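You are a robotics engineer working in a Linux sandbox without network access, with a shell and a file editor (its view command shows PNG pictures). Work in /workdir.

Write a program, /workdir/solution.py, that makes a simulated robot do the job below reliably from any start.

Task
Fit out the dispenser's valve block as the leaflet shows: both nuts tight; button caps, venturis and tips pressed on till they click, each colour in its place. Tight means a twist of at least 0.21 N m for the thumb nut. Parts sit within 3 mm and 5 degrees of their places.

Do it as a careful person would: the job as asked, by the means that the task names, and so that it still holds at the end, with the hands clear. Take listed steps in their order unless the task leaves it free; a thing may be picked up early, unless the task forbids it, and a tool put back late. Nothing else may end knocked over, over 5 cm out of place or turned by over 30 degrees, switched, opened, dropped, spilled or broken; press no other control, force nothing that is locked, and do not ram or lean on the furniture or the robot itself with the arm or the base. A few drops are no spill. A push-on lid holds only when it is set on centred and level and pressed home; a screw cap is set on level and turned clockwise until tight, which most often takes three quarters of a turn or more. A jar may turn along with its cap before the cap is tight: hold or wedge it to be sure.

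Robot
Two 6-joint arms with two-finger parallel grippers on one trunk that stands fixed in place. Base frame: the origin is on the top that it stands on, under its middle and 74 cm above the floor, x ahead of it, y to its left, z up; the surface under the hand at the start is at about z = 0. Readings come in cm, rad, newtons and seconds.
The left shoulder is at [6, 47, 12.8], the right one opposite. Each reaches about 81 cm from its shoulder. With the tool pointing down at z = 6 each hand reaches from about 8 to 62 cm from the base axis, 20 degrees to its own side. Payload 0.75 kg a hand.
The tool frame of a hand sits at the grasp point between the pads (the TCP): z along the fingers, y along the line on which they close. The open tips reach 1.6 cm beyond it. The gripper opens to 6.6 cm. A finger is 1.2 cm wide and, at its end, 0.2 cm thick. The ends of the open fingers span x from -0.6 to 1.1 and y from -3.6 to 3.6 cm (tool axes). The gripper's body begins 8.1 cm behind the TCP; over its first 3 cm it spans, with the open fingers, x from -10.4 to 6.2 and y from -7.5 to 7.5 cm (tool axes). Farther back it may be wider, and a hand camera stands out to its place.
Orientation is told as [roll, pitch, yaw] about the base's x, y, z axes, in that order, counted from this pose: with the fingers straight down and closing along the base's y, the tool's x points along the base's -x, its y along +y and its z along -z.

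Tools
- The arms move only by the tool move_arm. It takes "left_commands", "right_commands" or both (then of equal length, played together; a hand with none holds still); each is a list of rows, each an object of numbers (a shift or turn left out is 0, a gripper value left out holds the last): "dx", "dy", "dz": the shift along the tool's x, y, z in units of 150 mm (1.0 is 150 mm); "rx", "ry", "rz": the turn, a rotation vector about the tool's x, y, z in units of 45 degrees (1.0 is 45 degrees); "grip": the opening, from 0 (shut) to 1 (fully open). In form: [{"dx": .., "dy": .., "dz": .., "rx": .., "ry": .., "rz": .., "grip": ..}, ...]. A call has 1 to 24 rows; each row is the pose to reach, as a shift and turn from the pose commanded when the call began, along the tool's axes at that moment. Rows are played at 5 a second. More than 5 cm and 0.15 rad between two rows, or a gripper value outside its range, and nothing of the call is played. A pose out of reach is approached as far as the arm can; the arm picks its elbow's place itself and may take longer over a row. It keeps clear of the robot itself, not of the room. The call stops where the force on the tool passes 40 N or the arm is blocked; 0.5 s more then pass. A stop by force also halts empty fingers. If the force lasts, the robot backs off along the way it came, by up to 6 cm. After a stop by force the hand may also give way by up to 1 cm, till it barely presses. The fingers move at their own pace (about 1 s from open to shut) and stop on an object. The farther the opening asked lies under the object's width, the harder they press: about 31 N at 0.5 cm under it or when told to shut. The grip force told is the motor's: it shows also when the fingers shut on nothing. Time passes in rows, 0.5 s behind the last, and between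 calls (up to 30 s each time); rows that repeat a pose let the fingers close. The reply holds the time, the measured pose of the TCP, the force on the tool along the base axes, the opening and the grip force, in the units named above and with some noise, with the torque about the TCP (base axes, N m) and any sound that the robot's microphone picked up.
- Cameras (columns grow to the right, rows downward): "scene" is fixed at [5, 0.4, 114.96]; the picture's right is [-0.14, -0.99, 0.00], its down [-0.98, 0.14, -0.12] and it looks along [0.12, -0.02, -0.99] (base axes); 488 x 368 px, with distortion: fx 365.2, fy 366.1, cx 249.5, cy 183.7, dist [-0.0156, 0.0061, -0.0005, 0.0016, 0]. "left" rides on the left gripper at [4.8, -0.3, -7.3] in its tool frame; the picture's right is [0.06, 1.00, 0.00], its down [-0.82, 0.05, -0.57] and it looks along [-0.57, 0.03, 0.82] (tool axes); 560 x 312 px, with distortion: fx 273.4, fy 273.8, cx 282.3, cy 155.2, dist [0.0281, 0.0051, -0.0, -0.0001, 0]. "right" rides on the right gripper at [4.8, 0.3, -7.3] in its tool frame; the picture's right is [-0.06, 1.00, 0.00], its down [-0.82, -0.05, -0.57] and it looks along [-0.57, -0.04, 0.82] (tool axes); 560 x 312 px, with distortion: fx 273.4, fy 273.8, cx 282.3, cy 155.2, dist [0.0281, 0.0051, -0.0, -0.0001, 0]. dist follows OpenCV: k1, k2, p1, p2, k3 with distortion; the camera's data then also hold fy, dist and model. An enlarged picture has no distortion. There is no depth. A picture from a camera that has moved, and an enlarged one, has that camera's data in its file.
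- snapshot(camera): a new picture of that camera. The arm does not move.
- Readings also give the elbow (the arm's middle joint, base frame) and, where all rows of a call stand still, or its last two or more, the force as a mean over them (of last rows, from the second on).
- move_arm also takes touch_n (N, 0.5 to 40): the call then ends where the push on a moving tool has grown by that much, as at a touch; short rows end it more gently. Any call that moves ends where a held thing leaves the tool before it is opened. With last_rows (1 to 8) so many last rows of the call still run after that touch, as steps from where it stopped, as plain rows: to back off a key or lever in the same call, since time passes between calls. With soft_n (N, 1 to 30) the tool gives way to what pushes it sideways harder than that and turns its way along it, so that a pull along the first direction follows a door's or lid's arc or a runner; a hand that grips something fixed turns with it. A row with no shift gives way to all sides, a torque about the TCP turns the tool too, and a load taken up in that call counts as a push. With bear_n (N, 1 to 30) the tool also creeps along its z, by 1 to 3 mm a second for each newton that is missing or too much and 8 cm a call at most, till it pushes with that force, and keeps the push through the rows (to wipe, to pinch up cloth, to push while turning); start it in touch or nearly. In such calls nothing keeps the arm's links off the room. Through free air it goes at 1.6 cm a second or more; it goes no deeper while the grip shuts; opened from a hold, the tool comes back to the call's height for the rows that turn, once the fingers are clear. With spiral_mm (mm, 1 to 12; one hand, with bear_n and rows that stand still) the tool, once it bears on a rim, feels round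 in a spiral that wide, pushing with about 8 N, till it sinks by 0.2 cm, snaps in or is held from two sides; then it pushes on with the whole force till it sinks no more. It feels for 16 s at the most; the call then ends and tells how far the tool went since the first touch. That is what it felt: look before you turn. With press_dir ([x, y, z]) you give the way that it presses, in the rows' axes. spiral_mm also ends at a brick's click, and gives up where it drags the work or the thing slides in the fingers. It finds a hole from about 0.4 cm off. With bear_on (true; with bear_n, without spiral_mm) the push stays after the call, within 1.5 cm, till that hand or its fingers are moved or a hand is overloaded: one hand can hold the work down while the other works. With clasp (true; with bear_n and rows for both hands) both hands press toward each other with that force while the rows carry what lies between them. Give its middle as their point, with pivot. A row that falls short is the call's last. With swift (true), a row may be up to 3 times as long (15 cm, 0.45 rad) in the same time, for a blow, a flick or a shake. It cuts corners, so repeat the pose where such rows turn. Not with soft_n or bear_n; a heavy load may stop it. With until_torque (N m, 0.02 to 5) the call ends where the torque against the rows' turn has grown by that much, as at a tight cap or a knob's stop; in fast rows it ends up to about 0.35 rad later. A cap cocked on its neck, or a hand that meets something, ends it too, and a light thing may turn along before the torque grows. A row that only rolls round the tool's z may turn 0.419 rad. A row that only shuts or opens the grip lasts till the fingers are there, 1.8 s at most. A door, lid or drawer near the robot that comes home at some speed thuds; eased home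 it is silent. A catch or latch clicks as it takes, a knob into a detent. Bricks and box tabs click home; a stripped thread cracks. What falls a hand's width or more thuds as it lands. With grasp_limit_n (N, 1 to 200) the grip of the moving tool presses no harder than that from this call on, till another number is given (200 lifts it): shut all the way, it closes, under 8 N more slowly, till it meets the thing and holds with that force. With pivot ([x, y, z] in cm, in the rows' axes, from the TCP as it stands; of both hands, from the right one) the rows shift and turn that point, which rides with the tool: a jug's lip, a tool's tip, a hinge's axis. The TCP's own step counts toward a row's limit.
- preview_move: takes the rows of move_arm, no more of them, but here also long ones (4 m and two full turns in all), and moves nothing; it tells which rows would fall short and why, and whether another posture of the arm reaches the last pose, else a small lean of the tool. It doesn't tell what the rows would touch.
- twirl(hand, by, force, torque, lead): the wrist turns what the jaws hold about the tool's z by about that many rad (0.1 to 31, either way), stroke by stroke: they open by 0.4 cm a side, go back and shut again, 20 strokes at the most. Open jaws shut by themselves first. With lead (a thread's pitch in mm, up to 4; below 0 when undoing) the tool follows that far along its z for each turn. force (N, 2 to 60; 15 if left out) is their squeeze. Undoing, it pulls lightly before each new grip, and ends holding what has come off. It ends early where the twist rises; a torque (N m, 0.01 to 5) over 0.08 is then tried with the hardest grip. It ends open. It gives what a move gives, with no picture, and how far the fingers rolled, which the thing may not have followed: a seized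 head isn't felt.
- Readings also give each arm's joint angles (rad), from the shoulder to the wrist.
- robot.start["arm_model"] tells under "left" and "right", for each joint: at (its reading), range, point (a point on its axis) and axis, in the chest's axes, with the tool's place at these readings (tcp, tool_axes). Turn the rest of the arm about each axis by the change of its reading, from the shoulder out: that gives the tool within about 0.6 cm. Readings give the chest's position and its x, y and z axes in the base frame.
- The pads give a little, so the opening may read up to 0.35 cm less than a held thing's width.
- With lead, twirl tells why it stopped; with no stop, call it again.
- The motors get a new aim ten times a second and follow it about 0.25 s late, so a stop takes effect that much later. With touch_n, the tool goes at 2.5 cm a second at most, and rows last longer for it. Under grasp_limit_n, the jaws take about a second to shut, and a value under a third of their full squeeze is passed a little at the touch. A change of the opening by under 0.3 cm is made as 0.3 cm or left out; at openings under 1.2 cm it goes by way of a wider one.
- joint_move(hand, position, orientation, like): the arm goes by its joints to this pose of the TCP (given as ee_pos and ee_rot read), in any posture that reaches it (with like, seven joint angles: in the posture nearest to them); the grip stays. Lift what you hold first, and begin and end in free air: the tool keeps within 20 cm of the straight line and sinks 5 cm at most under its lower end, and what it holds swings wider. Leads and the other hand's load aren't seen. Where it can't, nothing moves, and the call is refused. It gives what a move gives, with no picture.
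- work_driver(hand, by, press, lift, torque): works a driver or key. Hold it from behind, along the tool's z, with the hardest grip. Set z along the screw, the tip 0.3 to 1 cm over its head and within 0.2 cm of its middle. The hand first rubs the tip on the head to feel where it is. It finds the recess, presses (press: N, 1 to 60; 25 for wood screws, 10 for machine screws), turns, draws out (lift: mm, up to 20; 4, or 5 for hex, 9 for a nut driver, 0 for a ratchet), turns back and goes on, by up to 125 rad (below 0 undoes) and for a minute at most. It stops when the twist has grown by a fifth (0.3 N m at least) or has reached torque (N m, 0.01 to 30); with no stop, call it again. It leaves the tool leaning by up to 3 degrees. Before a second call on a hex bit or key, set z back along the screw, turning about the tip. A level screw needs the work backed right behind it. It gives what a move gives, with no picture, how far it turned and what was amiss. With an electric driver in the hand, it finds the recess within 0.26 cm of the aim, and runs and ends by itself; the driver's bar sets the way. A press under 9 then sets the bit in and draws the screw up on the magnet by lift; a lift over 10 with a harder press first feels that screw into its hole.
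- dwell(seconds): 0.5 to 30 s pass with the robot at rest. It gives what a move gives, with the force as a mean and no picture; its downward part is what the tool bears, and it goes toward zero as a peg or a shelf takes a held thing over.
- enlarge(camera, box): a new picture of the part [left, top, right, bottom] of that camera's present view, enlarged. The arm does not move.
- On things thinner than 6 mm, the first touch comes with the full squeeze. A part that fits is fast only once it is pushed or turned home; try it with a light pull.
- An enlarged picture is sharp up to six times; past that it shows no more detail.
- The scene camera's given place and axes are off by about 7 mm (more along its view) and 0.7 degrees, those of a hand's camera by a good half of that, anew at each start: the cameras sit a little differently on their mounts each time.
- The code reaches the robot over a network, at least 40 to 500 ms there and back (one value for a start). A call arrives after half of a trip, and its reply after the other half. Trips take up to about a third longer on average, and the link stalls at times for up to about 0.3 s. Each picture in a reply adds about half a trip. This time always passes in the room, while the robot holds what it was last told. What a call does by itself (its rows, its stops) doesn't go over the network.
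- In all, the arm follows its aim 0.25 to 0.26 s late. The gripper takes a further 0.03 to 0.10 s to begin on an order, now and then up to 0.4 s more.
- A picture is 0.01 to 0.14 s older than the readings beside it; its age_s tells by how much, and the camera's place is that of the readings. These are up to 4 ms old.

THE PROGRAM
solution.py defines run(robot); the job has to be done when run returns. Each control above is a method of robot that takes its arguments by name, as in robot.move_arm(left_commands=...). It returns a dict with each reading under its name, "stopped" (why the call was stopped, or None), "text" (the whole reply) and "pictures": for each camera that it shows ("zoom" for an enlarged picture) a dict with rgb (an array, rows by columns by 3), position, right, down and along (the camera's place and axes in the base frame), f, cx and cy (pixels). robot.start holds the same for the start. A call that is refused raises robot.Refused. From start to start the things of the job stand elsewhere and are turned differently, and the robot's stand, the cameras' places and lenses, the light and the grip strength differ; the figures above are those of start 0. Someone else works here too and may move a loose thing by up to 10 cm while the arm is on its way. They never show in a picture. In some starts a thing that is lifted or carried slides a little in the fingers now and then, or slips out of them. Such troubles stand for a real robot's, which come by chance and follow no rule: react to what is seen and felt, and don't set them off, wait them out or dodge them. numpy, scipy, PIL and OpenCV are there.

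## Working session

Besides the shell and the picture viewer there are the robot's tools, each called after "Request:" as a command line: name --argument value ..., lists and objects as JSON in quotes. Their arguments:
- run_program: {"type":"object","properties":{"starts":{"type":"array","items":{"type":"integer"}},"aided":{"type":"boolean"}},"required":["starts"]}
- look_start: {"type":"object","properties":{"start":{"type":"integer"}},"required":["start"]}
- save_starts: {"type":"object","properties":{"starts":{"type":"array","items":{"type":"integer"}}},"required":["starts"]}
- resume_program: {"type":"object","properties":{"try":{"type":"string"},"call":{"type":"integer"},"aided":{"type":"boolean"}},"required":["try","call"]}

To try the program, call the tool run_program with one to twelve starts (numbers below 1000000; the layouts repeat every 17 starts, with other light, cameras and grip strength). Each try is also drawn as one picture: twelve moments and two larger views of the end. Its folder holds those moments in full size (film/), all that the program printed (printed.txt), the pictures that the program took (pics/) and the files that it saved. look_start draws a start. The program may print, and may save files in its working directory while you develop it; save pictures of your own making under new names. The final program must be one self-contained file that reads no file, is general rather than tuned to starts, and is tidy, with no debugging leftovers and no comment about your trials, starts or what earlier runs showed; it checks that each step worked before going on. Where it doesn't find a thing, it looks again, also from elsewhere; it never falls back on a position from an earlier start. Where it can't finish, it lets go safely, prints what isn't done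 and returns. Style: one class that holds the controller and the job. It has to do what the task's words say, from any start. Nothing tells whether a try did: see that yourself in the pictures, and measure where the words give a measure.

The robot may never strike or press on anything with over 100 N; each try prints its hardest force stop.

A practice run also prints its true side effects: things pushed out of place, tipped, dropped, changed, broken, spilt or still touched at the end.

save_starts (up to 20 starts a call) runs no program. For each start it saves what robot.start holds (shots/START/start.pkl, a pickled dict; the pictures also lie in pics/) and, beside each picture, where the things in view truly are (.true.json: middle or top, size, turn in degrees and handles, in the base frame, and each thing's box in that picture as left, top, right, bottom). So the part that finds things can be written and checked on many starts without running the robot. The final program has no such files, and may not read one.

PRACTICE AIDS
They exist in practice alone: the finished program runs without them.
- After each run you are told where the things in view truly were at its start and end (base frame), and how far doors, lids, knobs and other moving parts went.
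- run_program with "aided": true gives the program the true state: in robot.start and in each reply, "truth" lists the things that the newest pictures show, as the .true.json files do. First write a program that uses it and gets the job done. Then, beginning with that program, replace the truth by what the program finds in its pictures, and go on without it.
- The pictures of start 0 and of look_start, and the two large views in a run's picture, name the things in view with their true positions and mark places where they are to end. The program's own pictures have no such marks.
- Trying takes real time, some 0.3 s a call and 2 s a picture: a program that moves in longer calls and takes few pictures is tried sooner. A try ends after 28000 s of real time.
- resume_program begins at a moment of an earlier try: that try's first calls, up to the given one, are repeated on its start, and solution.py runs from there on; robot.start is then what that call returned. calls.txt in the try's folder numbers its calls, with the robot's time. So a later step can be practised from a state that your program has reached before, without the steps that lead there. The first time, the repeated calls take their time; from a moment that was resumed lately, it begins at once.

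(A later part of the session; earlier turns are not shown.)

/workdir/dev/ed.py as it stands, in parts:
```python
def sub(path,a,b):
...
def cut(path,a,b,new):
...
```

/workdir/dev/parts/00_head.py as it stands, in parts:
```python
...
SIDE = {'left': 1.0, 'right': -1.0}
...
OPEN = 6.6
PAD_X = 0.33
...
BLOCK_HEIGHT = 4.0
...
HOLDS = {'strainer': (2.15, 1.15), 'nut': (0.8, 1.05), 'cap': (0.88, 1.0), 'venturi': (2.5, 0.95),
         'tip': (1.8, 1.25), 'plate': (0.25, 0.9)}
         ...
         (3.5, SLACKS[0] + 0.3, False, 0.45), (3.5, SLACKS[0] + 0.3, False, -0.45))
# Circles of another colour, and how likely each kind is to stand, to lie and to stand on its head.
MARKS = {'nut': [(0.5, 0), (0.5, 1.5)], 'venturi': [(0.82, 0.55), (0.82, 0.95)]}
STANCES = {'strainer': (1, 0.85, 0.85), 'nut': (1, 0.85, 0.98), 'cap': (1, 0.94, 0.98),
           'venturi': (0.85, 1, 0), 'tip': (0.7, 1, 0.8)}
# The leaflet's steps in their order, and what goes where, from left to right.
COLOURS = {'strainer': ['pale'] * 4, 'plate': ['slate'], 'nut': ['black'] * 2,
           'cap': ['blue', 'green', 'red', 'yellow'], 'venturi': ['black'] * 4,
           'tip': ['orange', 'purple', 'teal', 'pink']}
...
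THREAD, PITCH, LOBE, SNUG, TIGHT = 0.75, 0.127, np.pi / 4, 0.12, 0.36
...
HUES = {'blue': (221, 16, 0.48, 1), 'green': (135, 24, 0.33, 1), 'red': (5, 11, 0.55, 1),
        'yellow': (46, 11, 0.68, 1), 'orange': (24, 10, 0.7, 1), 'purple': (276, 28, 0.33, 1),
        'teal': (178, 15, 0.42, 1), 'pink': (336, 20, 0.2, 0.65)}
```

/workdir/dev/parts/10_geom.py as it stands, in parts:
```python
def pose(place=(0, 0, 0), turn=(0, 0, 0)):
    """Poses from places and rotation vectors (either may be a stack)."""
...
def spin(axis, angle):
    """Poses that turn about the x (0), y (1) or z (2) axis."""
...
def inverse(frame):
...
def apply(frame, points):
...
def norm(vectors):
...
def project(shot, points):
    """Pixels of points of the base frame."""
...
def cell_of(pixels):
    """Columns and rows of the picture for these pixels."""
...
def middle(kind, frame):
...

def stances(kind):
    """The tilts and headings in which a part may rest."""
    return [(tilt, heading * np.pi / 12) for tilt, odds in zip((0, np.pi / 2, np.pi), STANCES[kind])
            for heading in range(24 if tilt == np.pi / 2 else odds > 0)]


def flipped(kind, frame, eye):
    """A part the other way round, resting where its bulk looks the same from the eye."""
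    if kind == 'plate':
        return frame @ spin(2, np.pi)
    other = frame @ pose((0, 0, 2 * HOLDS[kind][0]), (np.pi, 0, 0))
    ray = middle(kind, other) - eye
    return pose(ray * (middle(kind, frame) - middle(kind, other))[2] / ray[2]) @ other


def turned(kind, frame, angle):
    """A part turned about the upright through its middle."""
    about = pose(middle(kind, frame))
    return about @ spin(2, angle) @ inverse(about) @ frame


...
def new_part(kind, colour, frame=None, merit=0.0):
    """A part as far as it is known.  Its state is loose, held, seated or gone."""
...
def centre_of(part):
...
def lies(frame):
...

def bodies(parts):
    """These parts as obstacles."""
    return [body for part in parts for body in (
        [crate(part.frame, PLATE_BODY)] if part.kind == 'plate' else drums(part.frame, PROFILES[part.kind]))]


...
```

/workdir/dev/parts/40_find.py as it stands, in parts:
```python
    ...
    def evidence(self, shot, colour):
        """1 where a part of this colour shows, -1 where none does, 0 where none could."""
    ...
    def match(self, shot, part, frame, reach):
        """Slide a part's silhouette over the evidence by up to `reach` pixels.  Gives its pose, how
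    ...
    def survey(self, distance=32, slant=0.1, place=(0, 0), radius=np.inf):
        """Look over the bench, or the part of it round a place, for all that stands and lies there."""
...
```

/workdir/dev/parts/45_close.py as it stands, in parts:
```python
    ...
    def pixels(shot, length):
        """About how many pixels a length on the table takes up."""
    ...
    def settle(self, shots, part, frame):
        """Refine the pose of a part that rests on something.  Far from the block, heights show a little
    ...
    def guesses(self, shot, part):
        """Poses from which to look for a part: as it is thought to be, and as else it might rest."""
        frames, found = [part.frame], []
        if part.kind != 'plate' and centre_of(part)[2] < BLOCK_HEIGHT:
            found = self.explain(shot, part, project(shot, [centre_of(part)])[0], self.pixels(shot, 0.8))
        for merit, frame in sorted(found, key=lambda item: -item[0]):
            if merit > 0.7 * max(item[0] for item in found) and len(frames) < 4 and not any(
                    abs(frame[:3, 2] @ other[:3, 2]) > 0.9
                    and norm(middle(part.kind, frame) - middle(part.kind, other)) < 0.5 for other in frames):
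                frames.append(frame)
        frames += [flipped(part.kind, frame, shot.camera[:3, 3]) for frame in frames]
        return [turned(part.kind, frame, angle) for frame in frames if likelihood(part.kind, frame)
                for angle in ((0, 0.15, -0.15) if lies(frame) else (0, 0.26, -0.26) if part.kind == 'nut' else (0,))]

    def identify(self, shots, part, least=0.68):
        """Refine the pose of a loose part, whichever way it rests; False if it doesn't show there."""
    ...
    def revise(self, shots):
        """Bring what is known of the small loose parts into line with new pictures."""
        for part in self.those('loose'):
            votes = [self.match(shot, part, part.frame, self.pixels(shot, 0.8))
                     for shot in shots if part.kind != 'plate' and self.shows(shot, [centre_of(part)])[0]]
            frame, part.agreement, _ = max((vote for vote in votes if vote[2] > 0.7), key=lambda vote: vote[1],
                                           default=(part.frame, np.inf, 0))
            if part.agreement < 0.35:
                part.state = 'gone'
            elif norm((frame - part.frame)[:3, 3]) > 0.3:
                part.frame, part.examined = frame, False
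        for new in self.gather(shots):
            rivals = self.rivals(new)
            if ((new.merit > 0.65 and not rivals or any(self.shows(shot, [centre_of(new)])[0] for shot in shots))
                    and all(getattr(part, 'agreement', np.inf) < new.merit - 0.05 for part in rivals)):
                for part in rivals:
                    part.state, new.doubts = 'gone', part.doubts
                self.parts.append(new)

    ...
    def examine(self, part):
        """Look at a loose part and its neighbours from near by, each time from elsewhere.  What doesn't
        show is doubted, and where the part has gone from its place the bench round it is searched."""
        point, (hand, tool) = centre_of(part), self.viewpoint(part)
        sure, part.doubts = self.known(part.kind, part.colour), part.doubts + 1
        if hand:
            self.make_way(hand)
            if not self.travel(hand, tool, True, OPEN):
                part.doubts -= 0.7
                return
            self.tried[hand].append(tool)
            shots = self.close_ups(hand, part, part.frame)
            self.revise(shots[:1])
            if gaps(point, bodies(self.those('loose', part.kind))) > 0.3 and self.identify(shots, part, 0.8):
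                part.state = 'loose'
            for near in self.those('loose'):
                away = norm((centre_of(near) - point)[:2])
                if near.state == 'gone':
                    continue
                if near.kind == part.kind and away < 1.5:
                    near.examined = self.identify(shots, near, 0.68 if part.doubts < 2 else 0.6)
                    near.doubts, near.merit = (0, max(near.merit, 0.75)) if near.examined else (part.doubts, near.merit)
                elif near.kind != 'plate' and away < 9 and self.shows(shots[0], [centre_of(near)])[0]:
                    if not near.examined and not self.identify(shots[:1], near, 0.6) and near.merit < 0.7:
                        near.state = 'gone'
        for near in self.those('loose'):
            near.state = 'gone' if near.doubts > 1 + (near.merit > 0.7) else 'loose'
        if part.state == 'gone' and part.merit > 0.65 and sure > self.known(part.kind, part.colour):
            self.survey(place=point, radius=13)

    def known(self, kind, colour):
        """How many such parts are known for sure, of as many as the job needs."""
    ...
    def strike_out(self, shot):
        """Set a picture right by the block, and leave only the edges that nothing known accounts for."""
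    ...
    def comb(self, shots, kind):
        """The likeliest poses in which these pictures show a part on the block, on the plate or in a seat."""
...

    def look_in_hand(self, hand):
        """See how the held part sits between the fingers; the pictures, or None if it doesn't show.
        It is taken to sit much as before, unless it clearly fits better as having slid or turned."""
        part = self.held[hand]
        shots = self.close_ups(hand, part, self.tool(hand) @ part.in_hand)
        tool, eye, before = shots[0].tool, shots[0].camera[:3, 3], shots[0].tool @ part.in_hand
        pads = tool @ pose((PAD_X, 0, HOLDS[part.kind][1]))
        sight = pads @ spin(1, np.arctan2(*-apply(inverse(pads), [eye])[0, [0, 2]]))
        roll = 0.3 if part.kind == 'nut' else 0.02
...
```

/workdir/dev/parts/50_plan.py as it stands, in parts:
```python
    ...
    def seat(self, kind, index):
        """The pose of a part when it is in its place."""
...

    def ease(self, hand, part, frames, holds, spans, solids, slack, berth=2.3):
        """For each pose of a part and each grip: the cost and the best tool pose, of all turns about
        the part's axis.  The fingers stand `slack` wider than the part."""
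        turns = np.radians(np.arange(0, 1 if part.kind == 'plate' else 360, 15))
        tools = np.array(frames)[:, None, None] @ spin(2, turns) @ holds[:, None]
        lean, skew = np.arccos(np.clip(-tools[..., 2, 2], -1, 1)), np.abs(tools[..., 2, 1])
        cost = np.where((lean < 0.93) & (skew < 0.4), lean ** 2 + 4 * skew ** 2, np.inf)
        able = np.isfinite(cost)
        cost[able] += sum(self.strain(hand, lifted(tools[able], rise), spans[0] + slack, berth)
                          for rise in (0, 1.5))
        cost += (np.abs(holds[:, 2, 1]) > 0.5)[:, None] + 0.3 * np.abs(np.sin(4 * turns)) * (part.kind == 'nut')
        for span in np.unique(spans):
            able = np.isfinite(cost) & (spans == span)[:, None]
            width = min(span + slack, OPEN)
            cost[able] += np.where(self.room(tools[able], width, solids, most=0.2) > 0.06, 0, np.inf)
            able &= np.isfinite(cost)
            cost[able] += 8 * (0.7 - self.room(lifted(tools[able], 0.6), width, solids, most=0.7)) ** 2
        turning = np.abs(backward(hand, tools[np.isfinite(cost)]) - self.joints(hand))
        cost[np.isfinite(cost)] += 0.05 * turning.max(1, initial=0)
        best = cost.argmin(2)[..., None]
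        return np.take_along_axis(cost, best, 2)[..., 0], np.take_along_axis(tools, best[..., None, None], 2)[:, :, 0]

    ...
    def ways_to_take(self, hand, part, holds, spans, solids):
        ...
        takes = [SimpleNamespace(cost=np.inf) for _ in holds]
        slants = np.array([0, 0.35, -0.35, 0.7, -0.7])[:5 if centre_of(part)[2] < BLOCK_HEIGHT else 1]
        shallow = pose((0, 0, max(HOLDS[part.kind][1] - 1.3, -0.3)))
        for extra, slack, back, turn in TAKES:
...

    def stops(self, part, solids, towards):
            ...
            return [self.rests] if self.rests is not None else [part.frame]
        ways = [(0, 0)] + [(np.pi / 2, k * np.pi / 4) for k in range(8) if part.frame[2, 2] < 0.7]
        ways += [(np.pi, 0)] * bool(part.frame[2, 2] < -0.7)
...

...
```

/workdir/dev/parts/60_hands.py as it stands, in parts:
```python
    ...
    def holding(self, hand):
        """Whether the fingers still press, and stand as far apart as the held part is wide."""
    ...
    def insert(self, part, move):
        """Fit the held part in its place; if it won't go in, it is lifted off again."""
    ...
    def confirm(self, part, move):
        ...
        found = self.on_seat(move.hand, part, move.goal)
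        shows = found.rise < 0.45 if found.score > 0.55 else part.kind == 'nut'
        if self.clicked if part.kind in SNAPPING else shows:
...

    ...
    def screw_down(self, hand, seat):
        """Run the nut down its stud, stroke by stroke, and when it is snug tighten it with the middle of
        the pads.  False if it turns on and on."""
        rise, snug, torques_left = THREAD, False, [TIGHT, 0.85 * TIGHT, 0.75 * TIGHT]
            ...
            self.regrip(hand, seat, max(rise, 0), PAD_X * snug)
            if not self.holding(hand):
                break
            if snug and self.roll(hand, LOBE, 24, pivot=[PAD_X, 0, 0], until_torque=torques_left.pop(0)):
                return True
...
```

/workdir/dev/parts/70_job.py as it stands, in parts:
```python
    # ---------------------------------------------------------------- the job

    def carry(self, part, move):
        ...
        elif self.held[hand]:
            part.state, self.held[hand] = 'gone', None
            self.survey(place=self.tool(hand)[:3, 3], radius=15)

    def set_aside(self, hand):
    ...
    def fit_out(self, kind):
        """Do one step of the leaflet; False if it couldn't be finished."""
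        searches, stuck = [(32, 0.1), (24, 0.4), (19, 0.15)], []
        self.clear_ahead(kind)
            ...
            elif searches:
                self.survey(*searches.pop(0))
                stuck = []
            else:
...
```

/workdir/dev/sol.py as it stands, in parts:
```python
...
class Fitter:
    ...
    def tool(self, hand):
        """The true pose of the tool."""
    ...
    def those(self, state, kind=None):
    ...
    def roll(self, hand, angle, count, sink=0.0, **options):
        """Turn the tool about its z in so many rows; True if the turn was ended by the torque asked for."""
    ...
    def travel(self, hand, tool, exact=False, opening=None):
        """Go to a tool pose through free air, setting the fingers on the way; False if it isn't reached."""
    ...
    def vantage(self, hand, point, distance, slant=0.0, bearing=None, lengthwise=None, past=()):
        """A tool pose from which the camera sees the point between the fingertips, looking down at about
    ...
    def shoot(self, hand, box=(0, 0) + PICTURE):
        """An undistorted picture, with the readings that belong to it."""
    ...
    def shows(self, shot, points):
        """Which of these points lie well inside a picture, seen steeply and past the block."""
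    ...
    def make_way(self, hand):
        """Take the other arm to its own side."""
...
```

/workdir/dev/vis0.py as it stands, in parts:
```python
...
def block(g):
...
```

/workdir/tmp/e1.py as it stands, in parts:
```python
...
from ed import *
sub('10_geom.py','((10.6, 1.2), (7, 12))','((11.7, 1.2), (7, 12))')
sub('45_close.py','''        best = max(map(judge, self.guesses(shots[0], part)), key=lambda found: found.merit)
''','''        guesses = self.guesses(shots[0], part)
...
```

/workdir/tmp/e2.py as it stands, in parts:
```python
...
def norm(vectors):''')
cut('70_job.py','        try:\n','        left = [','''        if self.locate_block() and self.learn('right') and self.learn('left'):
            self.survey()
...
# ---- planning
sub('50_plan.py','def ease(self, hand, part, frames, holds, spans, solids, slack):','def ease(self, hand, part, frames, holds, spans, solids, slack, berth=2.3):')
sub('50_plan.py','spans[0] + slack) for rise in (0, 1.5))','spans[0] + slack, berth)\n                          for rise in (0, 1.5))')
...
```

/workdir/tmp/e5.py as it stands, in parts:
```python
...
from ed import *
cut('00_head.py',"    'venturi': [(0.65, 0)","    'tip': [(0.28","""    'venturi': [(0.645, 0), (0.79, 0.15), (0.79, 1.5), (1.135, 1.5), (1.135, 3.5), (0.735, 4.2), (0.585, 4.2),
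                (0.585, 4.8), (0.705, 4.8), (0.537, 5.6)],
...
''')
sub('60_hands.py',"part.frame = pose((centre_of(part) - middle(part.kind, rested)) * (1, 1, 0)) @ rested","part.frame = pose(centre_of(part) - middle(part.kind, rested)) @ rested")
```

```bash
cd /workdir; python - <<'E'
import sys; sys.path.insert(0,'dev')
from ed import *
# lying strainers tilt
sub('00_head.py','''# The leaflet's steps''','''LYING = dict.fromkeys(STANCES, np.pi / 2) | {'strainer': 1.43}
# The leaflet's steps''')
sub('00_head.py','''# Circles of another colour, and how likely each kind is to stand, to lie and to stand on its head.''','''# Circles of another colour, how likely each kind is to stand, to lie and to stand on its head,
# and its tilt when it lies.''')
cut('10_geom.py','''def stances(kind)''','''def turned(''','''def stances(kind):
    """The tilts and headings in which a part may rest."""
    return [(tilt, heading * np.pi / 12) for tilt, odds in zip((0, LYING[kind], np.pi), STANCES[kind])
            for heading in range(24 if tilt == LYING[kind] else odds > 0)]


def flipped(kind, frame, eye):
    """A part the other way round, resting where its bulk looks the same from the eye."""
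    if kind == 'plate':
        return frame @ spin(2, np.pi)
    about = pose(apply(frame, [(0, 0, HOLDS[kind][0])])[0])
    other = about @ spin(2 * lies(frame), np.pi) @ inverse(about) @ frame
    ray = middle(kind, other) - eye
    return pose(ray * (middle(kind, frame) - middle(kind, other))[2] / ray[2]) @ other


''')
sub('10_geom.py','''def bodies(parts):''','''def on_block(part):
    return centre_of(part)[2] > BLOCK_HEIGHT + 0.3


def bodies(parts):''')
sub('50_plan.py',"[(np.pi / 2, k * np.pi / 4) for k","[(LYING[part.kind], k * np.pi / 4) for k")
sub('50_plan.py',"[:5 if centre_of(part)[2] < BLOCK_HEIGHT else 1]","[:1 if self.in_seat(part) else 5]")
sub('50_plan.py','''    def ease(self''','''    def in_seat(self, part):
        """Whether a part stands in or right over any seat of its kind."""
        return any(norm((part.frame - self.seat(part.kind, place))[:2, 3]) < 0.7 and on_block(part)
                   for place in range(len(COLOURS[part.kind])))

    def ease(self''')
sub('45_close.py',"if part.kind != 'plate' and centre_of(part)[2] < BLOCK_HEIGHT:","if part.kind != 'plate' and not on_block(part):")
sub('45_close.py','''        for part in self.those('loose'):
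            votes = [self.match(shot, part, part.frame, self.pixels(shot, 0.8))
                     for shot in shots if part.kind != 'plate' and self.shows(shot, [centre_of(part)])[0]]''','''        for part in self.those('loose'):
            votes = [self.match(shot, part, part.frame, self.pixels(shot, 0.8)) for shot in shots
                     if part.kind != 'plate' and not on_block(part) and self.shows(shot, [centre_of(part)])[0]]''')
sub('45_close.py',"self.identify(shots, near, 0.68 if part.doubts < 2 else 0.6)","self.identify(shots, near, 0.68 if part.doubts < 2 or on_block(near) else 0.6)")
sub('45_close.py','''        if part.state == 'gone' and part.merit > 0.65 and sure > self.known(part.kind, part.colour):
            self.survey(place=point, radius=13)
''','''        if part.state == 'gone' and part.merit > 0.65:
            self.look_for(part, point, sure)
''')
sub('45_close.py','''    def look_in_hand(self''','''    def search_block(self, kind):
        """Look over the block from several sides for a part that has fallen onto it."""
        shots, part = [], new_part(kind, None, merit=0.7)
        for hand, side in SIDE.items():
            self.make_way(hand)
            for slant, bearing in ((0.45, 0), (0.45, np.pi), (0.4, -1.57), (0.05, 0)):
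                point = apply(self.block, [(-2, 7 * side, 1)])[0]
                view = self.vantage(hand, point, 21, slant, bearing * side, self.block[:3, 1])
                if view and self.travel(hand, view.tool, True, OPEN):
                    shots.append(self.strike_out(self.shoot(hand)))
        best = max((self.settle(shots, part, frame) for frame in self.comb(shots, kind)),
                   key=lambda found: (found.score - 0.55) * found.count)
        if best.score > 0.62 and best.count > 60:
            part.frame = best.frame
            part.colour = max(COLOURS[kind], key=lambda colour: colour in HUES and sum(
                self.evidence(shot, colour) is None or shot.masks[colour].T[tuple(cell_of(project(shot, [centre_of(part)])))]
                for shot in shots))
            self.parts.append(part)

    def look_for(self, part, place, wanted):
        """Search for a part that has gone, till that many of its sort are known again: round the place
        where it was, on the block, and all over the bench."""
        for search in (lambda: self.survey(place=place, radius=15), lambda: self.search_block(part.kind), self.survey):
            if self.known(part.kind, part.colour) < wanted:
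                search()

    def look_in_hand(self''')
sub('70_job.py','''            part.state, self.held[hand] = 'gone', None
            self.survey(place=self.tool(hand)[:3, 3], radius=15)
''','''            wanted = self.known(part.kind, part.colour)
            part.state, self.held[hand] = 'gone', None
            self.look_for(part, self.tool(hand)[:3, 3], wanted)
''')
sub('70_job.py',"searches, stuck = [(32, 0.1), (24, 0.4), (19, 0.15)], []","searches, stuck = [(32, 0.1), None, (24, 0.4), None, (19, 0.15)], []")
sub('70_job.py','''                self.survey(*searches.pop(0))
                stuck = []''','''                search, stuck = searches.pop(0), []
                self.survey(*search) if search else self.search_block(kind)''')
# nuts
cut('60_hands.py','''            if not self.holding(hand):
                break
            if snug and''','''
    # ---------------------------------------------------------------- the job''' and None,'''            held, sink = self.holding(hand), PITCH * 0.75
            if held and snug and self.roll(hand, LOBE, 24, pivot=[PAD_X, 0, 0], until_torque=torques_left.pop(0)):
                return True
            snug = held and not snug and self.roll(hand, 6 * LOBE, 24, sink * (rise > 0), until_torque=SNUG)
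            rise -= sink
        return not torques_left
''')
sub('60_hands.py','''        the pads.  False if it turns on and on."""''','''        the pads, as hard as they hold.  False if it turns on and on."""''')
sub('60_hands.py',"shows = found.rise < 0.45 if found.score > 0.55 else part.kind == 'nut'","shows = found.rise < 0.45 if found.score > (0.7 if part.kind == 'nut' else 0.5) else part.kind == 'nut'")
E
sed -n '/def evidence/,/return shot.evidence/p' dev/parts/40_find.py | head -8; tail -22 dev/parts/60_hands.py
```

```text
    def evidence(self, shot, colour):
        """1 where a part of this colour shows, -1 where none does, 0 where none could."""
        if not hasattr(shot, 'masks'):
            self.sort_pixels(shot)
            shot.evidence = {}
        if colour not in shot.evidence:
            scale = shot.f / shot.camera[2, 3]
            mask = np.uint8(shot.masks[colour] & (shot.open if colour in HUES else shot.plain))
    def regrip(self, hand, seat, rise, off_axis):
        """Open the fingers, roll them back lobe by lobe as far as the wrist goes, and take the nut anew."""
        part, sense = self.held[hand], -SIDE[hand]
        self.grip(hand, part.span + SLACKS[0])
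        self.roll(hand, -LOBE * int((sense * self.joints(hand)[5] + 2.8) / LOBE), 15)
        part.in_hand = pose((off_axis, 0, sum(HOLDS['nut']) + 0.15), (0, np.pi, 0))
        tool = self.aligned(part, self.tool(hand), pose(seat[:3, 3] + (0, 0, rise)))
        self.nudge(hand, tool, [(0, 0, 1)], 0.08)
        self.grip(hand, 0)

    def screw_down(self, hand, seat):
        """Run the nut down its stud, stroke by stroke, and when it is snug tighten it with the middle of
        the pads, as hard as they hold.  False if it turns on and on."""
        rise, snug, torques_left = THREAD, False, [TIGHT, 0.85 * TIGHT, 0.75 * TIGHT]
        while rise > -0.4 and torques_left:
            self.regrip(hand, seat, max(rise, 0), PAD_X * snug)
            held, sink = self.holding(hand), PITCH * 0.75
            if held and snug and self.roll(hand, LOBE, 24, pivot=[PAD_X, 0, 0], until_torque=torques_left.pop(0)):
                return True
            snug = held and not snug and self.roll(hand, 6 * LOBE, 24, sink * (rise > 0), until_torque=SNUG)
            rise -= sink
        return not torques_left
```

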